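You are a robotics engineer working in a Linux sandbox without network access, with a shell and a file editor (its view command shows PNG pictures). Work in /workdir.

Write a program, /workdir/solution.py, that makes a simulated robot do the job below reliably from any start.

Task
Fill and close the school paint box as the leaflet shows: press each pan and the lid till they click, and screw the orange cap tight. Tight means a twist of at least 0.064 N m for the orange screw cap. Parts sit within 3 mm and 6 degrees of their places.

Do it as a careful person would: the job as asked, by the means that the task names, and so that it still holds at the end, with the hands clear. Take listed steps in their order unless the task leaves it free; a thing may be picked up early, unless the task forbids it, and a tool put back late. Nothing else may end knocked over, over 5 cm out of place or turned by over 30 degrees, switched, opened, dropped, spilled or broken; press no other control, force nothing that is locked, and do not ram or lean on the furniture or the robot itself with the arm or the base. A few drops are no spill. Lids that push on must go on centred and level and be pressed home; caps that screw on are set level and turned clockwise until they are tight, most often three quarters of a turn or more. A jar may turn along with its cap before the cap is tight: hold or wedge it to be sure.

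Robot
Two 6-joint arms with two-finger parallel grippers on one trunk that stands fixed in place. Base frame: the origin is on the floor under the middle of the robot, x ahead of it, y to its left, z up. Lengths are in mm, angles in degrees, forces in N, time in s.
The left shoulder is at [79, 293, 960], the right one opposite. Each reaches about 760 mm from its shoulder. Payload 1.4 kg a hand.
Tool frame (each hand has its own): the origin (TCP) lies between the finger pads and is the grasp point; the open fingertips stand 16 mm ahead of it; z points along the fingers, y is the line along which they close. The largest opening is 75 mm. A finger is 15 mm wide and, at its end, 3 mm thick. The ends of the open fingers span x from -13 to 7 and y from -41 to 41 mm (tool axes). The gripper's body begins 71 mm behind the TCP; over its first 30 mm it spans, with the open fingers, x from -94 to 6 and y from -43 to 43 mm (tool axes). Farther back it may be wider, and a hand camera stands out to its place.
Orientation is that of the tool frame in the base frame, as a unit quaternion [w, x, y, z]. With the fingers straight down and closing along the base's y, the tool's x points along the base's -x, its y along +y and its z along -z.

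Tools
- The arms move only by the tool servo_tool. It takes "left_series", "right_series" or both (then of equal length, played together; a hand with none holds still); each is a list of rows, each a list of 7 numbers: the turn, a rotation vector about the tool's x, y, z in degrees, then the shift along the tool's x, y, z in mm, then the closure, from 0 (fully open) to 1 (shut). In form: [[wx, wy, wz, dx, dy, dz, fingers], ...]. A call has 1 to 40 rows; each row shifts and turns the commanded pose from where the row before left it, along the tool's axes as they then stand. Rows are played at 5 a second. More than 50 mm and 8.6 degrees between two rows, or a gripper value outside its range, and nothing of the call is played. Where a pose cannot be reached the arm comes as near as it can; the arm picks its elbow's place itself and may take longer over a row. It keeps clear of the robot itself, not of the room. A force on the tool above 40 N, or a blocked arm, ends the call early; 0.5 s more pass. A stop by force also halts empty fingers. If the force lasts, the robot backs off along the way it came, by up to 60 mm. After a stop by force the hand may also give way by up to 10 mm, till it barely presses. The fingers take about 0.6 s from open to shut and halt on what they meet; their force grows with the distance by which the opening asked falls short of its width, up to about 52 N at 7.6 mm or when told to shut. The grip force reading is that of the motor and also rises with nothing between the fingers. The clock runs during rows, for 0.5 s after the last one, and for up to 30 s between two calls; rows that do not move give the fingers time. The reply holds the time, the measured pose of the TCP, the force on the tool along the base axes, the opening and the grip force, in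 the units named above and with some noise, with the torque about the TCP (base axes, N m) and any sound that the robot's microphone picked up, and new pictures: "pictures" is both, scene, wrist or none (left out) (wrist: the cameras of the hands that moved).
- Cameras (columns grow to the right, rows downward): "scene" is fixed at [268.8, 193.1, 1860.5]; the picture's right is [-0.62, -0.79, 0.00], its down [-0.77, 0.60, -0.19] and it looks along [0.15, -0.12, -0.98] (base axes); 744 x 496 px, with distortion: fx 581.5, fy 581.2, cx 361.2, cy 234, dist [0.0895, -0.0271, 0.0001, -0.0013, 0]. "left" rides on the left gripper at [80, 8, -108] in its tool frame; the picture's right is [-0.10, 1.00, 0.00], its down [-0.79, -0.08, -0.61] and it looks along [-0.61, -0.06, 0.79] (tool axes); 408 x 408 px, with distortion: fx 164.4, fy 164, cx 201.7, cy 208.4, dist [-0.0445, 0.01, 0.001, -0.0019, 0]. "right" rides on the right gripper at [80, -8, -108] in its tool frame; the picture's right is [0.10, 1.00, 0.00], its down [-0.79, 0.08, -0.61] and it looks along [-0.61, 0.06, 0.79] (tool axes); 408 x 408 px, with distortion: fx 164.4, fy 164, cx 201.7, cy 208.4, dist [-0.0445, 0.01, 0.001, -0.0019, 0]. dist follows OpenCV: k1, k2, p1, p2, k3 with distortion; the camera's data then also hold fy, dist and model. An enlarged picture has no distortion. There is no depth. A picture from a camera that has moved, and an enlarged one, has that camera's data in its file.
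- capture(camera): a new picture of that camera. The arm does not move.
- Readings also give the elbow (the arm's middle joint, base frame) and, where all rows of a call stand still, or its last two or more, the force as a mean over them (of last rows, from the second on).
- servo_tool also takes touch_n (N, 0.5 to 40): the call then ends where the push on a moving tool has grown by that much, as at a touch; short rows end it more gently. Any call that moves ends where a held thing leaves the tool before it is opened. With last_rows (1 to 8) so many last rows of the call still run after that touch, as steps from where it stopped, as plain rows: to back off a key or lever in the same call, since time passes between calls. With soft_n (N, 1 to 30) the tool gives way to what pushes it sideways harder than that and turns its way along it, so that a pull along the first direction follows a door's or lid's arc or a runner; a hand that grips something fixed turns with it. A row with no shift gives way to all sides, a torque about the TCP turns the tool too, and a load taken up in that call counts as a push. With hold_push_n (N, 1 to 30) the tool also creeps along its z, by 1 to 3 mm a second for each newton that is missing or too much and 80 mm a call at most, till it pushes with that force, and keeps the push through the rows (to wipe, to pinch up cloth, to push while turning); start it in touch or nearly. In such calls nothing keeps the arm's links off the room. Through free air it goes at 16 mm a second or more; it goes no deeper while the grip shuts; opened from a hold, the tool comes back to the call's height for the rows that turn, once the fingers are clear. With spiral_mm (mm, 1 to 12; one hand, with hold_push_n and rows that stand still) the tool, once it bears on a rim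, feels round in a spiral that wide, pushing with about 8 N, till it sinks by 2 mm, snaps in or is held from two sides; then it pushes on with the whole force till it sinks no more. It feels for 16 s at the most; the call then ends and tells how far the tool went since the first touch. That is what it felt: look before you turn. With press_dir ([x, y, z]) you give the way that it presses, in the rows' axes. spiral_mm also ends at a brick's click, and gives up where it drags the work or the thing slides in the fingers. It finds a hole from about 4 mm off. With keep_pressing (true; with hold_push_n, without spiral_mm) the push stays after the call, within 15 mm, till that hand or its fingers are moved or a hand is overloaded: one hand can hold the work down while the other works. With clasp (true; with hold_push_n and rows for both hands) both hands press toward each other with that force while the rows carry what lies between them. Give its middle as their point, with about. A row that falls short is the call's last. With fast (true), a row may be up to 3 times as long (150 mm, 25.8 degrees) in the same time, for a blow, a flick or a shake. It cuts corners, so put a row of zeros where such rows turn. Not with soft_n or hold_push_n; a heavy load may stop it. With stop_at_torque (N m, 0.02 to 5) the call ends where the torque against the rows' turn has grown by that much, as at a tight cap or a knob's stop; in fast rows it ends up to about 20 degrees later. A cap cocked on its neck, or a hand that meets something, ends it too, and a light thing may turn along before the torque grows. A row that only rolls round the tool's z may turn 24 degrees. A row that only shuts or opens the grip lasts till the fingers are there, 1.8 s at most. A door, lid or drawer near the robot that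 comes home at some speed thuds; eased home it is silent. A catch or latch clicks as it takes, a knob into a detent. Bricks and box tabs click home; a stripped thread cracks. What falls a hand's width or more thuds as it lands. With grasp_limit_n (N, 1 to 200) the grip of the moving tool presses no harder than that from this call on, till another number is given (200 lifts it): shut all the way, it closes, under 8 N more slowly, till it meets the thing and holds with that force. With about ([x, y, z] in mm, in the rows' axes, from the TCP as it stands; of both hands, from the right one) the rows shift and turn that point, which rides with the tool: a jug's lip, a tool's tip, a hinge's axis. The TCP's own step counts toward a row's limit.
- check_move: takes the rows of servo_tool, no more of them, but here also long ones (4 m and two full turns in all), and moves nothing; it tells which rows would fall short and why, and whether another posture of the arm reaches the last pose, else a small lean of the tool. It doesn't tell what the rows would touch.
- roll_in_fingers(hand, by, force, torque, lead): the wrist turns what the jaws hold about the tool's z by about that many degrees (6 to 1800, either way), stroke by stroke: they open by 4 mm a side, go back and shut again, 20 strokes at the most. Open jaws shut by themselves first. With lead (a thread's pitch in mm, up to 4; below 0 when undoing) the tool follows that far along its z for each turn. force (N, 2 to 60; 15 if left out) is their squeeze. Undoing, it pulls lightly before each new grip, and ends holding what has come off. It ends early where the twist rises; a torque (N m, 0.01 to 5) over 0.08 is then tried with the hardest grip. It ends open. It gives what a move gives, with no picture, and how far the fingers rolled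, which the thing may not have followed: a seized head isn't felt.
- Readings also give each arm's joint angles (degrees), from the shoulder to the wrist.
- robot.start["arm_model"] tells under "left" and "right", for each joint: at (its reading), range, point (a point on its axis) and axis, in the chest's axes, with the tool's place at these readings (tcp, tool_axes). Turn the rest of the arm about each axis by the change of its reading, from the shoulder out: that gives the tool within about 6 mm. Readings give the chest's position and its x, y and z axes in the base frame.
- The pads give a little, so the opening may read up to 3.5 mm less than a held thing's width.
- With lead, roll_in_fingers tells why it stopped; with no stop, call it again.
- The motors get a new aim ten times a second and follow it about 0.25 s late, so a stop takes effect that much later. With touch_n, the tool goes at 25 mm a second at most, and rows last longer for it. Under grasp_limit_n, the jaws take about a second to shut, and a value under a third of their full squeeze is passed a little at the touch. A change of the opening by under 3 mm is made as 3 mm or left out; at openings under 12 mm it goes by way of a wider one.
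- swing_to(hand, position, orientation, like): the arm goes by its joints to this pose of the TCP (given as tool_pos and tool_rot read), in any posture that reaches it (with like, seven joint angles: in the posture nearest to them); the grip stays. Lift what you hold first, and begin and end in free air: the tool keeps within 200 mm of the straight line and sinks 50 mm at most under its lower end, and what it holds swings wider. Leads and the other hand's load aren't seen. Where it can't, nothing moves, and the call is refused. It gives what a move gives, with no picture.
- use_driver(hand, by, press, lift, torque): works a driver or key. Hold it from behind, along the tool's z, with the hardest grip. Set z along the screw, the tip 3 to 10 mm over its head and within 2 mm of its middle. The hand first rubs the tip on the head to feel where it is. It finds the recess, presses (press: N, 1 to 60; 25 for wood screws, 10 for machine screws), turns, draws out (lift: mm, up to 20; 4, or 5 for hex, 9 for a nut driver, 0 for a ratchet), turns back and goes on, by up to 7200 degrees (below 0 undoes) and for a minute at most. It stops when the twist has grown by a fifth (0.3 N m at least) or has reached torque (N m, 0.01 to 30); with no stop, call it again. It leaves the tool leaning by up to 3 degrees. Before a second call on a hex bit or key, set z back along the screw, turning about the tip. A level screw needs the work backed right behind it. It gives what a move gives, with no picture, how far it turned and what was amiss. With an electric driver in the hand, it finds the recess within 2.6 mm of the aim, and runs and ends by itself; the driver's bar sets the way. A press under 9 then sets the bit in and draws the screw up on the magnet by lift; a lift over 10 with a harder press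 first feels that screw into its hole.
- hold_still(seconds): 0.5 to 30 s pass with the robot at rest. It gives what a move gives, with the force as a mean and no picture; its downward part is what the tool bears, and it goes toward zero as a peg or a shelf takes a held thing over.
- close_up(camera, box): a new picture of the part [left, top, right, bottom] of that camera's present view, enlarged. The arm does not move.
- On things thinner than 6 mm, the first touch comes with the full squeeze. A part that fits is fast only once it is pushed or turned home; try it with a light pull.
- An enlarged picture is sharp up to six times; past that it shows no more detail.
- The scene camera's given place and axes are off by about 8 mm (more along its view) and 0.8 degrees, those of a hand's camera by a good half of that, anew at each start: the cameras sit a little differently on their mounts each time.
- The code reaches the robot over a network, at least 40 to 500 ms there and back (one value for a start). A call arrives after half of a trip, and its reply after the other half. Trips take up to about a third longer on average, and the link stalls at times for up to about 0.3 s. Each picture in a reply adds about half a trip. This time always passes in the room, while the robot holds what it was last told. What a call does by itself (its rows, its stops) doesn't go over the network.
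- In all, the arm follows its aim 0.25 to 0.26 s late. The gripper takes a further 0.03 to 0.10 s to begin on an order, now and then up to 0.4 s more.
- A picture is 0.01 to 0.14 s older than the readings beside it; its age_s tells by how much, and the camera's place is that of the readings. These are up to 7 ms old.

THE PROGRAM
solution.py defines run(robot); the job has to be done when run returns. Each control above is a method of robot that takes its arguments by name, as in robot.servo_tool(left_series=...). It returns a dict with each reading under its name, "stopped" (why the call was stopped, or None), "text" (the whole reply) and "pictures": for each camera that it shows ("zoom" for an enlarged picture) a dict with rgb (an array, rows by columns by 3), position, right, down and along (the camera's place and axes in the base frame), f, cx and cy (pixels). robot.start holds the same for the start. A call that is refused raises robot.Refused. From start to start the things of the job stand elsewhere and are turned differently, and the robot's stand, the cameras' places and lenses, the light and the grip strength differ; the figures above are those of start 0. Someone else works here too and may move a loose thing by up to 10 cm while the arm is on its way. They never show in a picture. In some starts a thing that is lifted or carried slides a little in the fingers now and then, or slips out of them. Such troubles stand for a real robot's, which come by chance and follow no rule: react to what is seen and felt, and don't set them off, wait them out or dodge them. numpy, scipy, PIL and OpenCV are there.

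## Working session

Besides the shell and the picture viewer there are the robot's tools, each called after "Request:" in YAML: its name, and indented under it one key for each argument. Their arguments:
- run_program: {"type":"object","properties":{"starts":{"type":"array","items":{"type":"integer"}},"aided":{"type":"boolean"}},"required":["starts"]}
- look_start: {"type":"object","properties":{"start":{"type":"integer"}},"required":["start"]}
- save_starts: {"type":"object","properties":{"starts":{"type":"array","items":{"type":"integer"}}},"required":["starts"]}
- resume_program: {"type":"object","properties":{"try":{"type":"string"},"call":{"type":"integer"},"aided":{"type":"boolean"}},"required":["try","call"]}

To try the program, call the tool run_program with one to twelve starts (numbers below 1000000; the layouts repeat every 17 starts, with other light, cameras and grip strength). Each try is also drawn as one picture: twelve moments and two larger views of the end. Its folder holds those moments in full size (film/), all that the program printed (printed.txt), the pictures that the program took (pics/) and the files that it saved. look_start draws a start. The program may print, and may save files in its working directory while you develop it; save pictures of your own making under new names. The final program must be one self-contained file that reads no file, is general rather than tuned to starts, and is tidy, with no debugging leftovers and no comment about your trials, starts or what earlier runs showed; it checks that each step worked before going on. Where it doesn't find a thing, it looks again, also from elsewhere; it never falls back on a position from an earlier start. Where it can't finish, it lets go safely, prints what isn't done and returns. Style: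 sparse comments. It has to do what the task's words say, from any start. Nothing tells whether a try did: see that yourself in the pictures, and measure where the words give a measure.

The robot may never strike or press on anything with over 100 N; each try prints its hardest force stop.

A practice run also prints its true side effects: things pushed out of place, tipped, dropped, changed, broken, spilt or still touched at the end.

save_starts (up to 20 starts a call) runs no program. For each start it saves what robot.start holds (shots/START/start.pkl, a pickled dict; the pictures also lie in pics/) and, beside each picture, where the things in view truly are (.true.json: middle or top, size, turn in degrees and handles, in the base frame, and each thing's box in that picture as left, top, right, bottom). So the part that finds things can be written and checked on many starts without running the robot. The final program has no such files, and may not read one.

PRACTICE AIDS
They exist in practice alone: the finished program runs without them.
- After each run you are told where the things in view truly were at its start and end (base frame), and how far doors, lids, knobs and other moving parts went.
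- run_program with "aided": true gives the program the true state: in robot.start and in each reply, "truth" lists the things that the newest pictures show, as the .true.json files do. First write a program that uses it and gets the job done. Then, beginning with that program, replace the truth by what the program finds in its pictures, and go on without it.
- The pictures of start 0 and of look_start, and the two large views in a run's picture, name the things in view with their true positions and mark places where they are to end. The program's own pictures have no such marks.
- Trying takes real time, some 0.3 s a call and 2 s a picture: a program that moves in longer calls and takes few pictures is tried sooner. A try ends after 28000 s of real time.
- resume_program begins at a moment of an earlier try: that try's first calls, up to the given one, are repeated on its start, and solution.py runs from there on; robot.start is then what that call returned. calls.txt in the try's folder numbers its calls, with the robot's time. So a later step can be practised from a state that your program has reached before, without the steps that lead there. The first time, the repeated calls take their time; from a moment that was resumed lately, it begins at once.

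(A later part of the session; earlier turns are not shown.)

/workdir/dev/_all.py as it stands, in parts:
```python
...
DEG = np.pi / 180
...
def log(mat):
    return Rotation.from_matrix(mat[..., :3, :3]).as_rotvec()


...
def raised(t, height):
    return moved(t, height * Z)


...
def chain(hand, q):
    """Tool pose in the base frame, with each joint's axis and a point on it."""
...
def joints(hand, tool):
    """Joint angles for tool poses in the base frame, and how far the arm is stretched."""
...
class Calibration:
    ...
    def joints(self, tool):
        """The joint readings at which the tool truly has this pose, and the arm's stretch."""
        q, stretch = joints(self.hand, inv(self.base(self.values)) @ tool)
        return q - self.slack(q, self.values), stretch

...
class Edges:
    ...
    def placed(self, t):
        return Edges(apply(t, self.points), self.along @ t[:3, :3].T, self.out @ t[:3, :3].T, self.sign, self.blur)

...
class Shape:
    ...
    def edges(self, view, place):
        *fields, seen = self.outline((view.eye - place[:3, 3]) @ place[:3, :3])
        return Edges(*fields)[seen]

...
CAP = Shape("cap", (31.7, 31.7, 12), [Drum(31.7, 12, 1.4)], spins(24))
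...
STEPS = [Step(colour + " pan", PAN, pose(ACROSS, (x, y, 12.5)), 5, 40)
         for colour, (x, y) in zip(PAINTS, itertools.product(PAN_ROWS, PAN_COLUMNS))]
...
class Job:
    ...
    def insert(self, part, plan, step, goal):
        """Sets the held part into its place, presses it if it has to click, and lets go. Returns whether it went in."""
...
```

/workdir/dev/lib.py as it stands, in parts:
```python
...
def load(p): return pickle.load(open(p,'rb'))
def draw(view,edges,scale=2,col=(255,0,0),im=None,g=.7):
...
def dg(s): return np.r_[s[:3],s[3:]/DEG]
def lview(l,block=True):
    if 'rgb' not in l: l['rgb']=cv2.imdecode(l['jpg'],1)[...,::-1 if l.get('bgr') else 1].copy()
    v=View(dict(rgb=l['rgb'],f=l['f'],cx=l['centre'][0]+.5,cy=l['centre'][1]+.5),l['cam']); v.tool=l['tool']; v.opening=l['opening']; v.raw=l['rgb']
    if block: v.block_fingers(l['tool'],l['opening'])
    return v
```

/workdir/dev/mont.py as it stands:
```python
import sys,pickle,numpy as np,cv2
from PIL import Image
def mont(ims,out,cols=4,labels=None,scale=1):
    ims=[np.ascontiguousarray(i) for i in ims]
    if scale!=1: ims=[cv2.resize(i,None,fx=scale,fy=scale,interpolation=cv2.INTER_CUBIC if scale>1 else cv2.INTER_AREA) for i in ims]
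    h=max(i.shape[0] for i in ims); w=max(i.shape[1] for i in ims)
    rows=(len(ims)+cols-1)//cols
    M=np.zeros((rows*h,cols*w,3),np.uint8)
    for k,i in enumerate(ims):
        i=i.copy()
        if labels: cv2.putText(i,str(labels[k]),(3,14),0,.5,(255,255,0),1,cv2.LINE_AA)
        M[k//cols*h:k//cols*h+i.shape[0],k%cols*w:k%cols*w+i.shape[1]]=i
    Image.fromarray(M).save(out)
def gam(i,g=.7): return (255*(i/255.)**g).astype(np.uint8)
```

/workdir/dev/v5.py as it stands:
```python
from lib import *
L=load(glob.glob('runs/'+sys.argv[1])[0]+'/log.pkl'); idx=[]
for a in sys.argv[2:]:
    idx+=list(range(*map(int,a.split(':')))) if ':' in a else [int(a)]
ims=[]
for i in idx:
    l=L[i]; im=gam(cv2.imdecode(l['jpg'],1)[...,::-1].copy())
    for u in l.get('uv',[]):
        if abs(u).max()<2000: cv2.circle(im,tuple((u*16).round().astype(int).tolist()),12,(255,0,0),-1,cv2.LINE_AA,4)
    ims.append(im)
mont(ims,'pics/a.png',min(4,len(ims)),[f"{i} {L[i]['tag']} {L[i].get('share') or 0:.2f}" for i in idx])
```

View /workdir/pics/a.png

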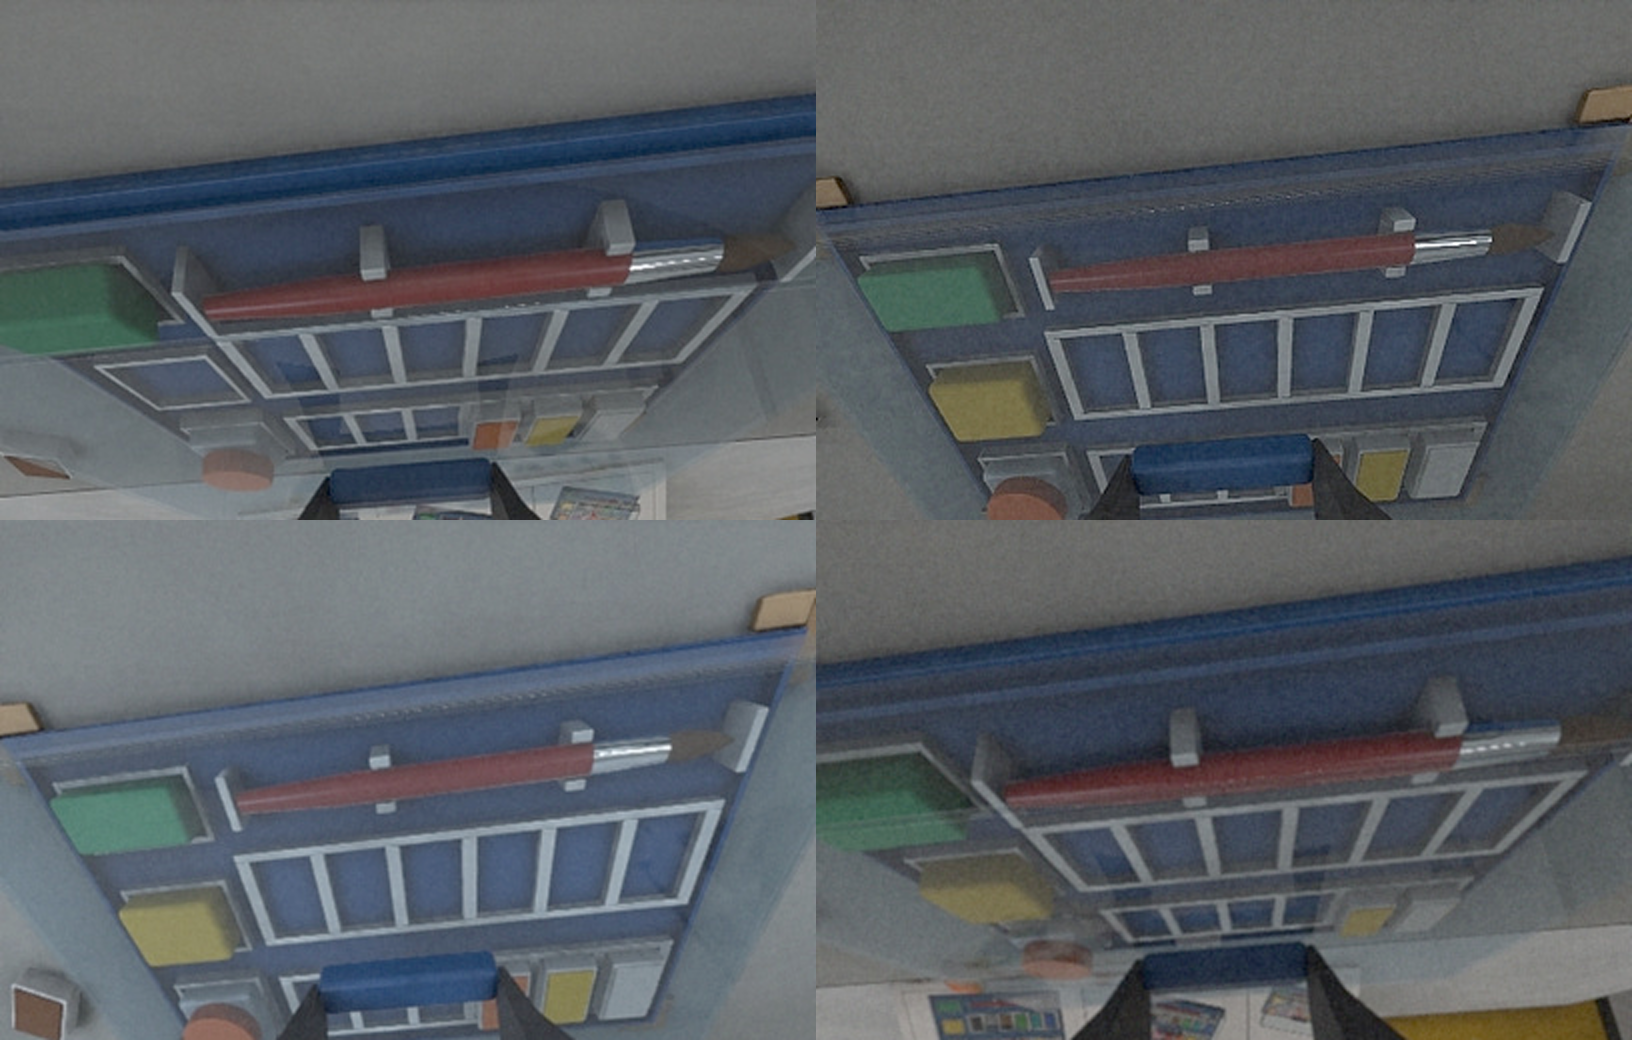

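```bash
cd /workdir && for s in 17 18 21 22 27 32 37; do echo "-- $s"; sed -n '/===== lid/,$p' runs/025_start$s/trace.txt | grep "offset feel_in" | sed 's/.*feel_in//; s/F.*//' | tr '\n' ' '; echo; done; echo -- 29;  sed -n '/===== lid/,$p' runs/025_start29/trace.txt | grep "offset feel_in" | sed 's/.*feel_in//; s/F.*//' | awk 'NR%3==0' | tr '\n' ' '; sed -n '/===== lid/,$p' runs/025_start29/trace.txt | grep "offset feel_in" | tail -3
```

```text
-- 17
 [ 1.2 -0.4 -4.3  0.3 -0.1  0.2]   [ 0.3  0.2 -4.1  0.  -0.1  0.2]   [ 0.   0.5 -2.2 -0.2 -0.3  0.1]  
-- 18
 [-0.6 -0.4 -5.3 -0.1  0.1  0.1]   [-0.4 -0.4 -5.2 -0.1  0.1  0.1]   [ 0.2 -0.1 -2.5 -0.   0.   0.1]  
-- 21
 [ 0.7 -0.4 -1.7  0.  -0.2 -0.1]  
-- 22
 [ 0.6 -0.1 -2.1 -0.  -0.1 -0.1]  
-- 27
 [-2.2  1.4 -6.3  0.1  0.3  0.3]   [ 0.3  0.1 -5.5  0.1 -0.1  0.1]   [ 0.4  0.2 -5.2  0.  -0.6 -0.3]   [-0.3  0.3 -5.3  0.  -0.8 -0.6]   [-1.9  1.  -5.4  0.  -0.9 -0.3]   [-1.2  0.6 -5.4  0.  -0.9 -0.1]   [ 0.6 -0.1 -2.8  0.1 -0.8 -0.1]  
-- 32
 [-0.9 -1.  -5.2  0.1  0.1 -0.1]   [-1.3 -0.7 -5.3  0.2  0.1  0. ]   [ 0.6  0.2 -2.4  0.2 -0.1  0.2]  
-- 37
 [-1.1 -0.4 -6.3 -0.   0.5  0. ]   [-0.7 -0.6 -6.3 -0.   0.4  0.2]   [-0.6 -0.7 -6.4  0.   0.1 -0.1]   [ 0.3 -1.4 -6.  -0.  -0.3 -0.3]   [-0.9 -0.5 -5.9 -0.1 -0.3 -0.1]   [-0.5 -0.5 -5.9 -0.1 -0.4  0.1]   [ 0.6 -0.2 -3.1 -0.1 -0.5  0.1]   [-0.9  0.2 -6.  -0.   0.   0.1]   [-1.5  0.5 -5.7  0.   0.1  0.2]   [ 0.2  0.2 -2.6  0.2 -0.1  0.1]  
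-- 29
 [-0.4 -0.  -5.3 -0.  -0.5 -0. ]   [-1.   0.1 -4.9 -0.1 -1.1 -0. ]   [-0.4  0.5 -6.3  0.   0.2 -0.2]   [-2.3  1.3 -6.4 -0.1  0.2  0.4]   [ -4.9  -0.  -11.2  -0.2   0.2  -0. ]   [ -16.9  -40.1 -231.5   -3.9    1.3   -0.6]   [ 113.4  -87.  -366.   -11.4    2.7   -0.9]   [-0.   0.2 -5.7  0.3  0.   0. ]   [-0.4  0.  -5.6  0.2 -0.4  0.1]   [-0.5 -0.2 -6.7  0.1  0.2 -0.1]   [ 0.7 -0.2 -4.1  0.2  0.3  0.5]   [-3.7  0.2 -9.5 -0.1  0.  -0.2]   [ -22.5  -32.9 -218.6   -3.9    2.7    0.1]   [ 114.5  -81.2 -372.3  -10.5    5.    -0. ]   [ 0.9 -0.  -3.  -0.  -0.1  0. ]   [-0.5 -0.  -5.6  0.  -0.2  0. ]   [-1.5  1.2 -6.  -0.  -0.1  0.1]   [-1.2  0.6 -5.6  0.  -0.1  0. ]   [-1.8 -1.  -8.8  0.1  0.5 -0.2]   [ -23.5  -16.3 -166.4   -3.8    3.    -3.6]   [ 0.  -0.4 -3.6  0.3  0.1 -0.2]   [ 0.1 -0.2 -3.   0.  -0.1  0.1]  [2572|850]   offset feel_in [ 0.3 -0.4 -3.4  0.1  0.2  0.3] F [-0.7  0.7  0.2]
[2577|852]   offset feel_in [-1.1 -0.1 -5.8  0.   0.1  0.1] F [-1.2  0.8  2. ]
[2582|854]   offset feel_in [ 0.1 -0.2 -3.   0.  -0.1  0.1] F [ 0.9 -0.2  1.4]
```

```bash
cd /workdir && awk -F'[[|]' '$2>=2176 && $2<=2240' runs/025_start29/trace.txt | grep -v "slid?\|  hold" | cut -c1-150; python - <<'E'
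import sys; sys.path.insert(0,'dev')
from lib import *
np.set_printoptions(precision=1,suppress=True,linewidth=200)
L=load('runs/025_start29/log.pkl')
for i in range(676,698,2):
    l=L[i]; print(i,l['time'],l['q']/DEG,joints('left',chain('left',l['q'])[0])[1].round(1))
E
```

```text
[2177|673]    box l True 0.81 684 [-0.4  0.3 -0.1 -0.  -0.  -0.1]
[2177|673]   offset feel_in [ 1.3 -0.3 -3.9  0.1  0.4 -0.1] F [ 2.1 -0.8  0.7]
[2182|675]    box l True 0.81 685 [-0.3 -0.9 -0.1 -0.  -0.  -0. ]
[2182|675]   offset feel_in [-0.9 -0.3 -6.1 -0.1  0.2  0. ] F [-0.9  0.4  3.3]
[2188|678]    box l True 0.82 687 [ 0.2  0.2  0.3  0.  -0.  -0. ]
[2188|678]   offset line_up [-0.2 -0.8 -0.6 -0.2 -0.2 -0. ] F [-0.2 -0.2 -1.6]
[2191|680]    box l True 0.82 685 [-0.3 -0.4  0.2 -0.  -0.  -0. ]
[2191|680]   offset line_up [ 1.  -1.3  2.  -0.1 -0.2 -0.1] F [ 0.5 -0.5 -1.4]
[2195|682]    box l True 0.82 686 [ 0.3  0.2 -0.1  0.   0.  -0. ]
[2195|682]   offset line_up [-1.  -0.2 -1.6  0.1 -0.  -0.3] F [ 0.9 -0.1 -1.2]
[2198|684]    box l True 0.83 684 [-0.3 -0.3  0.3  0.  -0.  -0. ]
[2198|684]   offset line_up [-1.5 -0.2 -1.1  0.2  0.2 -0.5] F [ 0.6 -0.4 -2.6]
[2204|686]    box l True 0.8 696 [ 0.2  1.2 -0.1  0.  -0.   0.1]
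[2204|686]   offset feel_in [ -4.9  -0.  -11.2  -0.2   0.2  -0. ] F [ 0.4 -0.2 -1. ]
[2209|688]    box l True 0.82 711 [-0.7 -0.7  0.7  0.   0.1 -0.1]
[2209|688]   offset feel_in [ -8.3  -3.3 -28.1  -0.3   0.5   0.3] F [-0.1  0.  -1.4]
[2214|690]    box l True 0.86 663 [-0.6  0.2  3.5  0.1  0.1 -0. ]
[2214|690]   offset feel_in [-25.1  -3.7 -82.5  -1.2   1.1  -0.4] F [ 0.8 -0.3  0.1]
[2219|692]    box l False 0.66 341 [-1.3 -2.8  8.9 -0.  -1.1 -0.4]
[2219|692]   offset feel_in [ -16.9  -40.1 -231.5   -3.9    1.3   -0.6] F [-0.7  1.  -0.5]
[2224|694]    box l False 0.62 571 [-5.  -4.  11.9 -0.5 -2.1 -0.5]
[2224|694]   offset feel_in [  54.4  -77.1 -319.3   -6.7    1.3   -0.9] F [ 0.4  1.1 -1.3]
[2228|696]    box l False 0.61 705 [-7.8 -3.9 14.7 -0.6 -2.6 -0.5]
[2228|696]   offset feel_in [  99.2  -90.4 -359.4   -8.9    2.3   -0.9] F [-0.4  0.  -0.4]
[2233|698]    box l False 0.59 716 [-7.9 -3.2 14.8 -0.6 -2.8 -0.5]
[2233|698]   offset feel_in [ 113.4  -87.  -366.   -11.4    2.7   -0.9] F [ 1.3  0.2 -0.6]
[2235|698] **   !! left ['follow', 'slide', 'insert'] ['left hand out of reach, approached as far as the arm can: row 2 (row 2: joint 4 at its end (1 
[2235|698] ** SETBACK lid out of reach follow slide insert
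[2236|698] **   !! left ['follow', 'slide', 'recover'] ['left hand out of reach, approached as far as the arm can: row 1 (row 1: joint 4 at its end (1
[2236|698]  bring insert [ 0.  0. 52.] tilt 39 up [0. 0. 1.]
[2240|700]    box l True 0.85 669 [-0.4  0.3 -0.   0.   0.  -0. ]
676 2184.8 [-26.1  46.9  78.8  19.2  17.5 -20.8] 435.3
678 2187.7 [-26.1  47.8  79.6  16.9  17.5 -20.8] 433.4
680 2191.2 [-26.2  47.7  80.3  16.3  17.5 -20.9] 431.6
682 2194.8 [-26.1  47.7  79.6  16.8  17.5 -21. ] 433.5
684 2198.3 [-26.2  47.5  80.   16.2  17.5 -20.9] 432.4
686 2204.3 [-26.   48.   78.8  17.   17.4 -19.9] 435.4
688 2209.0 [-25.6  46.7  76.8  20.2  17.2 -19.4] 440.1
690 2213.8 [-25.2  46.8  63.2  33.9  18.1 -19.1] 469.0
692 2218.6 [-23.   47.9  28.4  67.4  19.  -15.9] 512.0
694 2223.5 [-23.2  36.1  28.3  80.   21.4 -14.6] 512.1
696 2228.3 [-25.   29.1  30.2  85.2  24.3 -14.7] 511.0
```

```bash
cd /workdir && cat dev/lib.py && python - <<'E'
import sys; sys.path.insert(0,'dev')
from lib import *
np.set_printoptions(precision=1,suppress=True,linewidth=200)
out=[]
names={'well':'square water well','eraser':'green eraser','dabber':'yellow dabber','brush':'paint brush'}
for d in sorted(glob.glob('runs/025_start*')):
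    L=load(d+'/log.pkl')
    for i,l in enumerate(L):
        if l['tag'].startswith('find_in_box'):
            t=[t for t in l['truth'] or [] if t['name']==names.get(l['shape'])]
            l=dict(l); l['t']=t[0] if t else None; l['run']=d[9:]; l['i']=i; l['sight']=L[i-1]; out.append(l)
pickle.dump(out,open('dev/inbox.pkl','wb'))
import collections
print(collections.Counter(l['shape'] for l in out))
for l in out:
    if l['shape'] in('eraser','dabber'): print(l['run'],l['i'],l['shape'],round(l['share'],2),l['t'] and (round(l['t']['centre'][2]-752,1),l['t']['tilt']),end=' | ')
E
```

```text
import pickle,glob,sys,time,os
sys.path.insert(0,'/workdir/dev')
from mont import *
exec(compile(''.join(open(f).read() for f in sorted(glob.glob('/workdir/src/[0-9]*.py'))),'/workdir/dev/_all.py','exec'))
open('/workdir/dev/_all.py','w').write(''.join(open(f).read() for f in sorted(glob.glob('/workdir/src/[0-9]*.py'))))
np.set_printoptions(precision=2,suppress=True,linewidth=200)
def rtool(r,h):
    q=r[h+'_tool_rot']; return pose(Rotation.from_quat([*q[1:],q[0]]).as_matrix(),r[h+'_tool_pos'])
def pcam(p):
    return pose(Rotation.from_matrix(np.array([p['right'],p['down'],p['along']]).T).as_matrix(),p['position'])
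def load(p): return pickle.load(open(p,'rb'))
def draw(view,edges,scale=2,col=(255,0,0),im=None,g=.7):
    if im is None:
        im=gam(view.rgb.clip(0,255),g); im[view.clear<.5]=(im[view.clear<.5]*.7+[0,30,0]).astype('u1')
        im=cv2.resize(im,None,fx=scale,fy=scale,interpolation=cv2.INTER_CUBIC)
    if edges is not None:
      pts=edges.points if hasattr(edges,'points') else edges
      for u in view.pixels(pts)[0]:
        if abs(u).max()<5000: cv2.circle(im,tuple((((u+.5)*scale-.5)*16).round().astype(int).tolist()),16,col,-1,cv2.LINE_AA,4)
    return im
def dg(s): return np.r_[s[:3],s[3:]/DEG]
def lview(l,block=True):
    if 'rgb' not in l: l['rgb']=cv2.imdecode(l['jpg'],1)[...,::-1 if l.get('bgr') else 1].copy()
    v=View(dict(rgb=l['rgb'],f=l['f'],cx=l['centre'][0]+.5,cy=l['centre'][1]+.5),l['cam']); v.tool=l['tool']; v.opening=l['opening']; v.raw=l['rgb']
    if block: v.block_fingers(l['tool'],l['opening'])
    return v
Counter({'cap': 24, 'brush': 19, 'eraser': 13, 'well': 9, 'dabber': 7})
start17 307 eraser 0.63 (11.0, 0) | start18 223 eraser 0.75 (11.0, 0) | start2 1056 eraser 0.93 (7.0, 0) | start2 1097 dabber 0.96 (9.0, 0) | start21 214 eraser 0.77 (11.0, 0) | start22 224 eraser 0.79 (11.0, 0) | start22 280 eraser 0.87 (11.0, 0) | start22 299 dabber 0.8 (13.0, 0) | start24 217 eraser 0.65 (11.0, 0) | start27 213 eraser 0.81 (11.0, 0) | start27 340 dabber 0.82 (13.0, 0) | start29 363 eraser 0.61 (11.0, 0) | start29 381 eraser 0.79 (14.0, 15) | start30 219 eraser 0.63 (11.0, 0) | start30 357 dabber 0.91 (13.0, 0) | start31 241 eraser 0.6 (11.0, 0) | start31 336 dabber 0.91 (13.0, 0) | start31 393 dabber 0.84 (13.0, 0) | start32 198 eraser 0.8 (11.0, 0) | start32 330 dabber 0.58 (13.0, 0) | 
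```

```bash
cd /workdir && cat > dev/w1.py <<'E'
from lib import *
O=load('dev/inbox.pkl'); G={s.shape.name:s for s in STEPS}
ims=[];lab=[]
for l in O:
    if l['shape'] in sys.argv[1].split(','):
        s=G[l['shape']]; v=lview(l); g=raised(s.goal,-1.3 if s.shape is not CAP else -float(sys.argv[2]))
        im=draw(v,s.shape.edges(v,g).placed(g),1); ims.append(cv2.resize(im,(272,272),interpolation=cv2.INTER_AREA)); lab.append(f"{l['run'][5:]} {l['i']} {l['t'] and (round(l['t']['centre'][2]-752),l['t']['tilt'])}")
mont(ims[:24],'pics/a.png',6,lab)
E
python dev/w1.py eraser,dabber 0
```

```text
(no output)
```

View /workdir/pics/a.png

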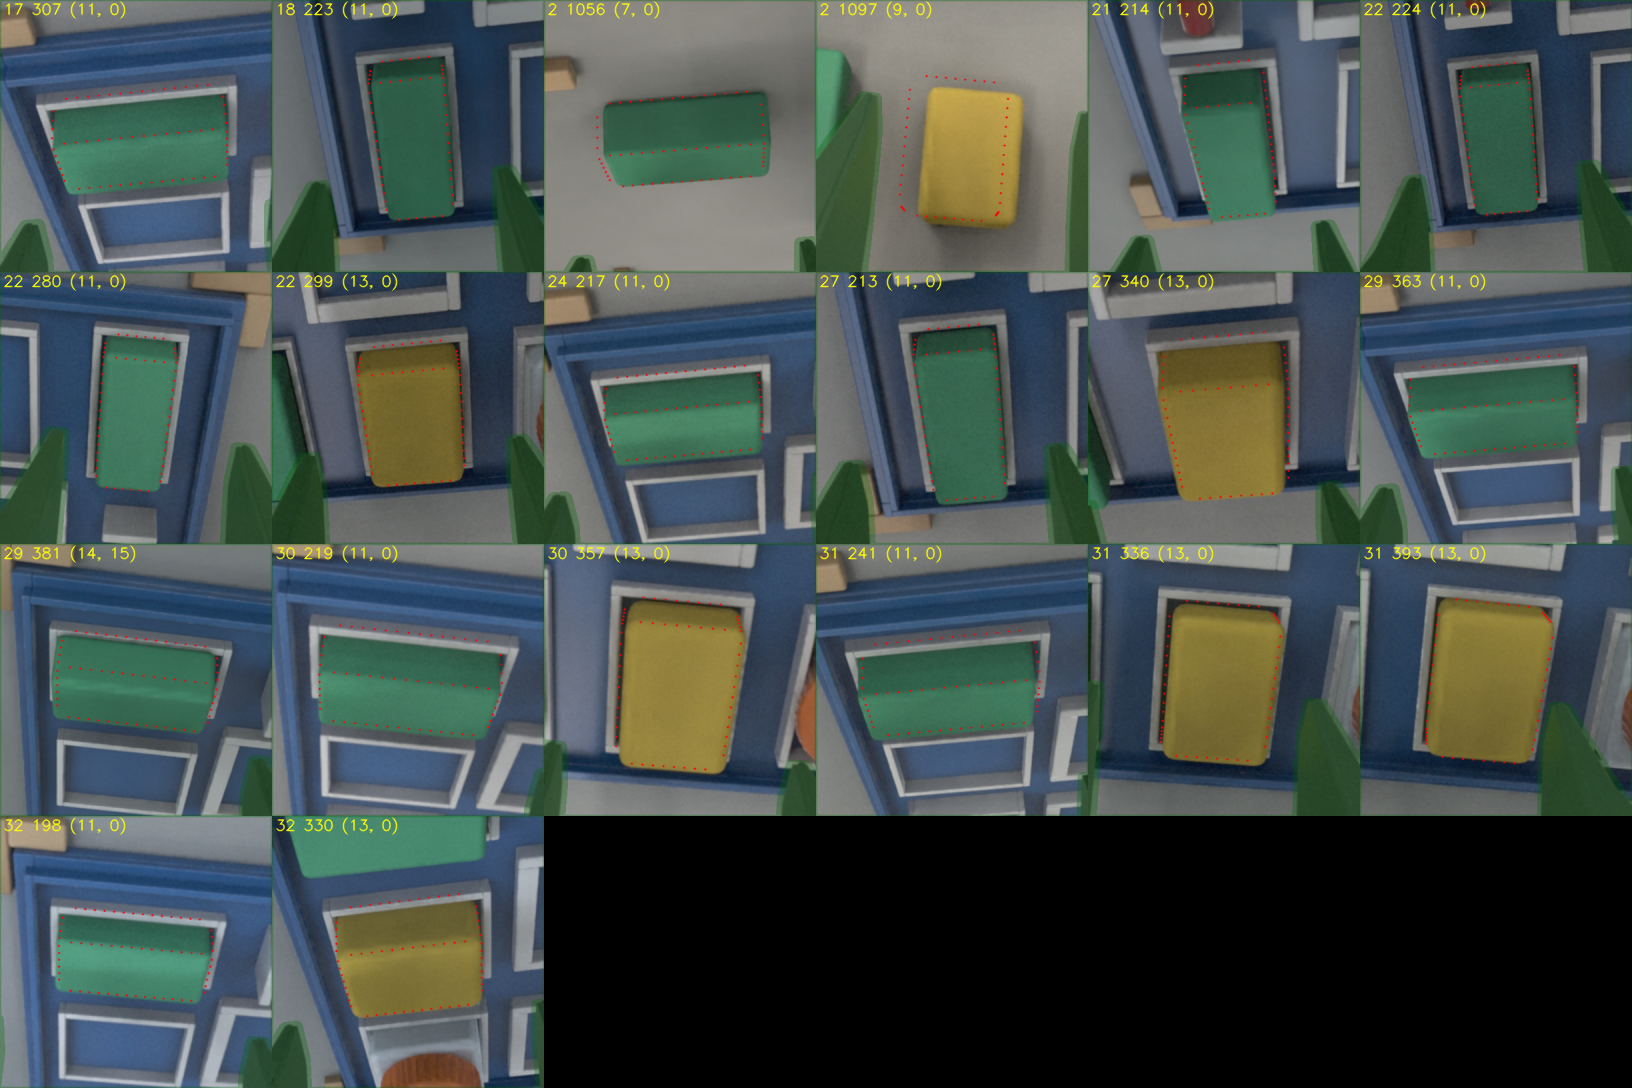

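```bash
cd /workdir && python dev/w1.py cap 2 && cp pics/a.png pics/b.png && python dev/w1.py well,brush 0 && python - <<'E'
import cv2,numpy as np
a=cv2.imread('/workdir/pics/a.png');b=cv2.imread('/workdir/pics/b.png')
cv2.imwrite('/workdir/pics/a.png',np.vstack([a[:816],b[:544]]))
E
grep -l "left the tool" runs/*/trace.txt runs/*/printed.txt 2>/dev/null; grep -h "thud" runs/*/trace.txt | cut -c1-140 | head
```

```text
runs/021_start5/trace.txt
runs/025_start2/trace.txt
runs/015_start15/printed.txt
runs/018_start15/printed.txt
```

View /workdir/pics/a.png

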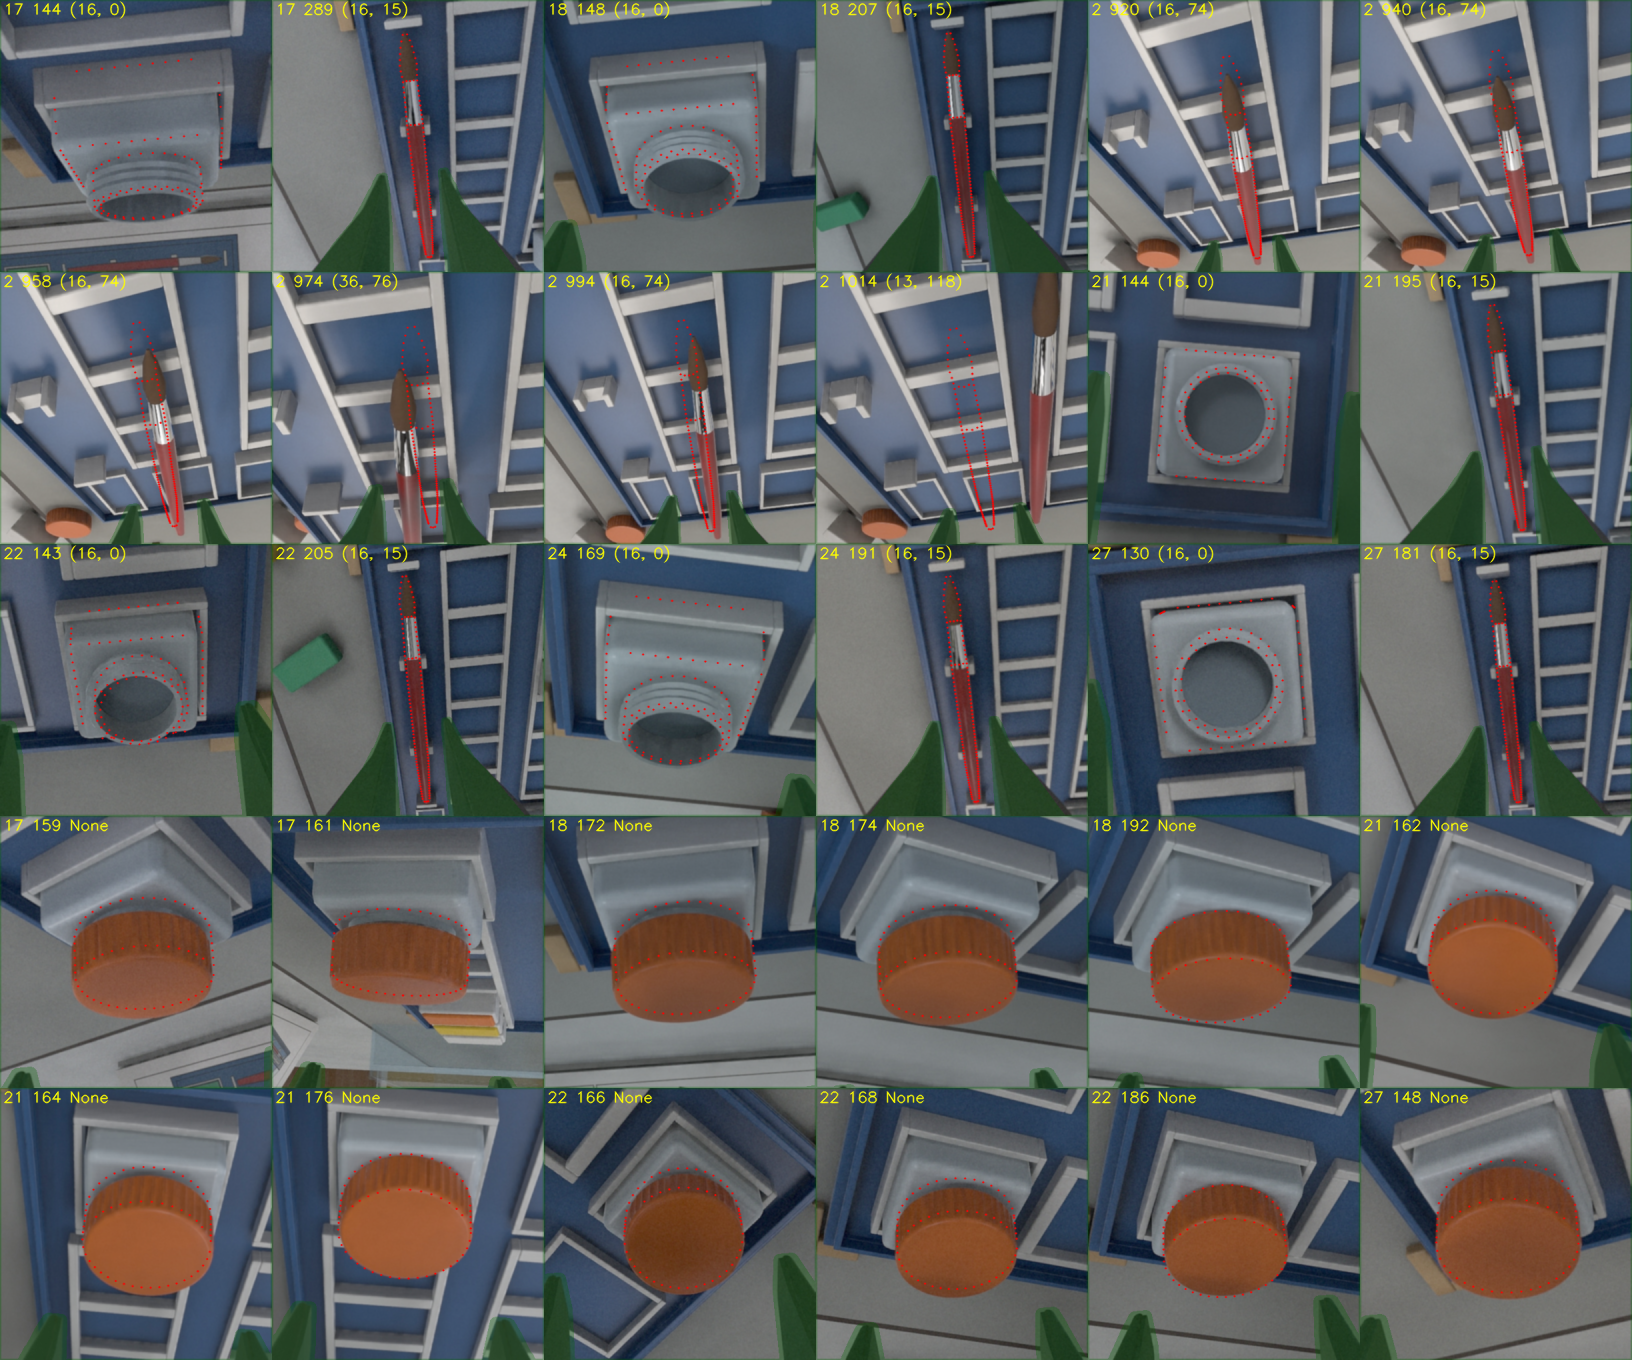

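```bash
cd /workdir && grep -n "\*\*\|=====" runs/025_start2/trace.txt | cut -c1-170 | head -14; awk -F'[[|]' '$2<330' runs/025_start2/trace.txt | grep "  box" | head -30 | cut -c1-80
```

```text
36:[226|69] ===== white pan cpu 25
97:[332|105] **   !! left ['follow', 'slide', 'insert'] ['stops so far: 1, the hardest at 40 N', 'stopped in row 13 (left hand): the force on the tool passed its limit at
98:[332|105] ** SETBACK white pan stopped in row 13 (left hand): the force on the tool passed  follow slide insert
148:[378|130] **  inserted white pan False [-146.5 -192.5    6.6    0.6   -1.1  -15. ]
196:[446|157] **   !! left ['follow', 'dip', 'feel_in'] ["left hand out of reach, approached as far as the arm can: row 1 (row 1: the arm would meet the robot's body; s",
197:[446|157] ** SETBACK white pan out of reach follow dip feel_in
234:[500|177] **   !! left ['follow', 'press', 'insert'] ['heard: snap', 'stops so far: 1, the hardest at 40 N']
238:[506|177] ===== yellow pan cpu 40
369:[702|262] **  inserted yellow pan False [-152.8  -78.1   -3.1   -0.4   -0.   -44.9]
495:[873|342] **  inserted yellow pan False [-83.8 165.8  -4.2  -0.2   0.    0.4]
502:[885|345] ** SETBACK yellow pan the part is not where it was take transfer fit_in
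643:[1097|436] **  inserted yellow pan False [-150.3  -76.1   -3.     0.1   -0.1  -45.3]
768:[1262|515] **  inserted yellow pan False [-162.4  -73.2   -3.1    0.3   -0.1  -44.4]
889:[1426|594] **  inserted yellow pan False [-167.6  -81.2   -2.9    0.6   -0.1  -45. ]
[12|4]    box l True 0.98 775 [ -2.7  16.8 -28.    1.6   7.7  -3.2]
[16|5]    box l False 0.22 792 [-1.3 -0.7  1.8 -0.1 -0.9  0.1]
[19|6]    box l True 0.99 769 [20.1 -9.  23.3 -1.1 -2.9  0.1]
[22|7]    box l True 0.95 709 [ 5.6  4.8 -2.2  1.1  1.  -0.2]
[25|8]    box l False 0.25 753 [40.4 -8.6 -5.5  0.   2.1  2.5]
[34|9]    box r True 0.96 747 [25.3  3.8 -7.6 -0.4  2.8  1.4]
[38|10]    box r True 0.83 792 [ 1.  -5.8 -4.7 -1.6  0.6  0.6]
[41|11]    box r True 0.97 792 [-1.8 -2.6 -0.9  0.1  0.2 -0. ]
[43|12]    box r True 0.85 670 [ 1.8  0.4 -1.   0.1 -0.1 -0.2]
[45|13]    box r True 0.89 779 [-0.5  0.5  1.7  0.1 -0.2  0. ]
[61|16]    box l True 0.98 241 [  5.8 -10.1  14.6  -1.   -2.3   0.7]
[64|18]    box l True 0.99 318 [ 7.7 -0.4 -1.5  0.6 -1.3  0.6]
[66|20]    box l True 0.99 791 [ 4.2 -3.4  7.4 -0.2 -0.8 -0.3]
[69|22]    box l True 1.0 792 [ 1.3  1.6  3.2  0.  -0.3  0.1]
[76|24]    box r True 0.96 784 [-1.2 -0.2  0.8  0.   0.  -0.1]
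[78|26]    box r True 0.98 623 [ 2.3  0.6  0.8  0.1  0.  -0. ]
[80|28]    box r True 0.99 427 [-1.6 -0.5  0.2 -0.   0.1 -0.1]
[82|30]    box r True 0.96 176 [ 1.4 -1.5 -0.3 -0.1  0.  -0.1]
[288|83]    box l True 0.94 430 [13.9 -0.5  8.6  0.4 -0.6  0.3]
[291|85]    box l True 0.94 237 [ 8.8 -2.9  2.2 -0.  -0.2  0. ]
[294|87]    box l True 0.94 233 [ 4.5 -0.9 -0.7  0.1  0.1  0. ]
[297|89]    box l True 0.92 241 [10.5 -4.3  2.1 -0.1 -0.2 -0.1]
[300|91]    box l False 0.68 296 [ 5.4 27.5 15.7 -0.8 -2.6  0.1]
[306|93]    box l True 0.94 177 [-23.1   9.9  -3.4   0.    0.2   0.1]
[310|95]    box l True 0.98 234 [-0.3  0.4 -0.1  0.   0.   0. ]
[313|97]    box l True 0.99 220 [-0.1  0.3 -0.5  0.   0.   0. ]
[317|99]    box l True 0.98 217 [-0.9  0.3 -0.7  0.   0.  -0. ]
[321|101]    box l True 0.97 188 [-2.2  0.9 -2.3  0.1  0.   0.2]
[325|103]    box l True 0.96 188 [-2.  -1.4 -3.6  0.1  0.2 -0.1]
[329|105]    box l True 0.88 183 [-0.4  0.5 -4.4  0.1  0.2  0.3]
```

```bash
cd /workdir && cat > dev/w2.py <<'E'
from lib import *
np.set_printoptions(precision=1,suppress=True,linewidth=200)
for d in sorted(glob.glob('runs/025_start*')):
    P=load(d+'/parts.pkl')
    for h,(box,seat,val) in zip('lr',P['cal']):
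        print(d[14:],h,'box',dg(val[:6]),'off',val[6:12]/DEG,'sag',np.round(val[13:17]/DEG*1000),'mount',dg(val[18:]))
E
python dev/w2.py; python dev/v5.py 025_start2 0 4 5 6 7 8 83 91
```

```text
17 l box [-1.9 15.  -2.7 -0.1 -0.   0.7] off [-0.   0.1 -0.3  0.6  2.3  1. ] sag [ 0. -0. -0.  0.] mount [ 1.3  1.9  7.2 -0.1 -0.1  0.2]
17 r box [-16.1  -0.4  -3.7   0.2   0.6  -0.6] off [ 0.   0.4 -0.   4.2 -2.6 -1. ] sag [ 0.  0.  0. -1.] mount [ 6.7  1.3 -3.3 -0.6  0.2  0. ]
18 l box [  0.6 -16.9  -4.7  -0.3   0.2  -0.3] off [ 0.   0.   0.3 -0.3 -2.3  3.7] sag [ 0.  0. -0.  0.] mount [ 1.2  0.3  2.7 -0.1  0.2  0.2]
18 r box [ 11.3 -17.1  -3.3   0.1   0.1  -0.6] off [ 0.1  0.1 -0.2 -1.  -2.1  1.9] sag [ 0. -0.  0.  0.] mount [-4.1  4.5  7.1  0.2  0.1 -0.2]
2 l box [42.7 10.   0.4  0.6  0.1 -0.7] off [-0.  -1.2  0.2 -3.9  1.4 -2.5] sag [-2. -0. -0.  0.] mount [ 7.7  2.3 -8.6 -0.   0.1  0. ]
2 r box [48.8  5.2 -4.1 -0.  -0.3 -0.4] off [ 0.1  0.1 -0.3 -3.8 -1.3  1.8] sag [-0. -0.  0. -0.] mount [-0.3  4.7 -4.2  0.1  0.3 -0. ]
21 l box [-20.5 -14.7  -1.8  -0.1   0.   -0.6] off [ 0.1  0.2 -0.2  2.1 -2.3  2.2] sag [ 0.  0.  0. -0.] mount [-0.6  7.1 -1.9 -0.   0.3 -0. ]
21 r box [ 9.9 -0.1 -4.5  0.5  0.5  0.4] off [-0.   0.1 -0.2 -5.   1.5  1.4] sag [ 1.  0.  0. -0.] mount [ 1.6 -0.2  2.8  0.1  0.2  0. ]
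22 l box [-8.  -7.9 -2.5 -0.2 -0.  -0.4] off [ 0.   0.2  0.   0.4 -1.8  3.2] sag [0. 0. 0. 0.] mount [ 8.6 -3.9 -6.6  0.   0.2  0.1]
22 r box [-6.7  0.  -2.8  0.  -0.   0.2] off [-0.   0.2  0.   0.3  1.5  1.3] sag [ 0.  0.  0. -0.] mount [ 0.2 -0.3  1.2  0.3  0.1  0.1]
24 l box [24.  13.1 -4.9 -0.1 -0.1  0.5] off [-0.1  0.1 -0.3 -2.3  1.8 -1.6] sag [0. 0. 0. 0.] mount [  9.3   2.5 -10.3   0.1  -0.1  -0.1]
24 r box [ 2.9 14.2 -0.6  0.3  0.1  0.4] off [-0.   0.1 -0.   1.3  1.4 -1. ] sag [-0.  0.  0. -0.] mount [-10.6  -0.1  14.   -0.   -0.   -0.2]
27 l box [ 9.4 -6.4 -4.3 -0.1 -0.1 -0.1] off [ 0.   0.   0.1 -1.4 -0.8  1.7] sag [ 0.  0.  0. -0.] mount [-7.3  1.6 12.9 -0.3  0.1 -0.1]
27 r box [-4.6 -7.1 -1.1  0.2  0.  -0.2] off [ 0.  -0.  -0.1  2.7 -0.4 -1.8] sag [ 0.  0.  0. -0.] mount [10.2  3.1 -6.   0.3  0.4 -0.1]
29 l box [ 0.6 -7.7 -5.2 -0.3  0.2 -0.3] off [ 0.   0.2  0.1 -0.4 -1.5 -0.8] sag [0. 0. 0. 0.] mount [ 1.8  2.6  0.2 -0.3 -0.1 -0.3]
29 r box [ 1.2 -0.3 -5.1  0.1  0.1  0.2] off [-0.   0.3 -0.1 -0.2  0.5 -1. ] sag [ 0. -0.  0. -0.] mount [-2.8  4.6 -4.   0.2  0.5 -0.3]
30 l box [-32.3 -12.2  -2.4  -0.1   0.   -0.5] off [ 0.1  0.2 -0.   2.1 -2.2  4.1] sag [ 0.  0.  0. -0.] mount [-5.7  1.3  6.9  0.2 -0.4  0.1]
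30 r box [  4.1 -10.6  -5.   -0.1  -0.   -0.2] off [ 0.   0.  -0.6 -4.9 -0.5 -1.6] sag [ 1. -0.  0. -0.] mount [-4.6  0.4 14.1  0.1 -0.4  0. ]
31 l box [-30.7  -5.4  -0.8  -0.3   0.1   0.1] off [ 0.   0.3 -0.1  4.5 -1.5 -1.9] sag [ 0. -0. -0. -0.] mount [ 0.4  0.8  3.2 -0.3  0.2 -0. ]
31 r box [-29.7   8.1  -1.7   0.3   0.1   0.4] off [-0.1  0.4 -0.   3.7  1.6 -0.6] sag [ 0. -0.  0. -0.] mount [ 1.5 -2.9  5.7 -0.1 -0.  -0. ]
32 l box [-4.  -3.4 -2.8 -0.3  0.2 -0. ] off [ 0.   0.4 -0.5 -0.1 -0.8  2.4] sag [0. 0. 1. 0.] mount [ 1.6 -1.4 -8.9 -0.2  0.2  0.3]
32 r box [-0.5  3.8 -4.2  0.1  0.   0.1] off [-0.   0.4 -0.1 -1.2  1.2  3. ] sag [0. 0. 0. 0.] mount [ 4.7  2.4 -6.6  0.2  0.  -0.1]
37 l box [16.  -1.1 -5.4 -0.2  0.2 -0.1] off [-0.   0.2 -0.  -0.9 -0.8 -3.9] sag [-0. -0. -0. -0.] mount [6.6 2.3 5.6 0.2 0.5 0.3]
37 r box [ 6.1  1.3 -3.1 -0.1 -0.  -0.5] off [ 0.   0.2 -0.1  2.6 -1.1 -0.2] sag [ 0.  0.  0. -0.] mount [-1.8  0.3  0.7 -0.5  0.2 -0.4]
```

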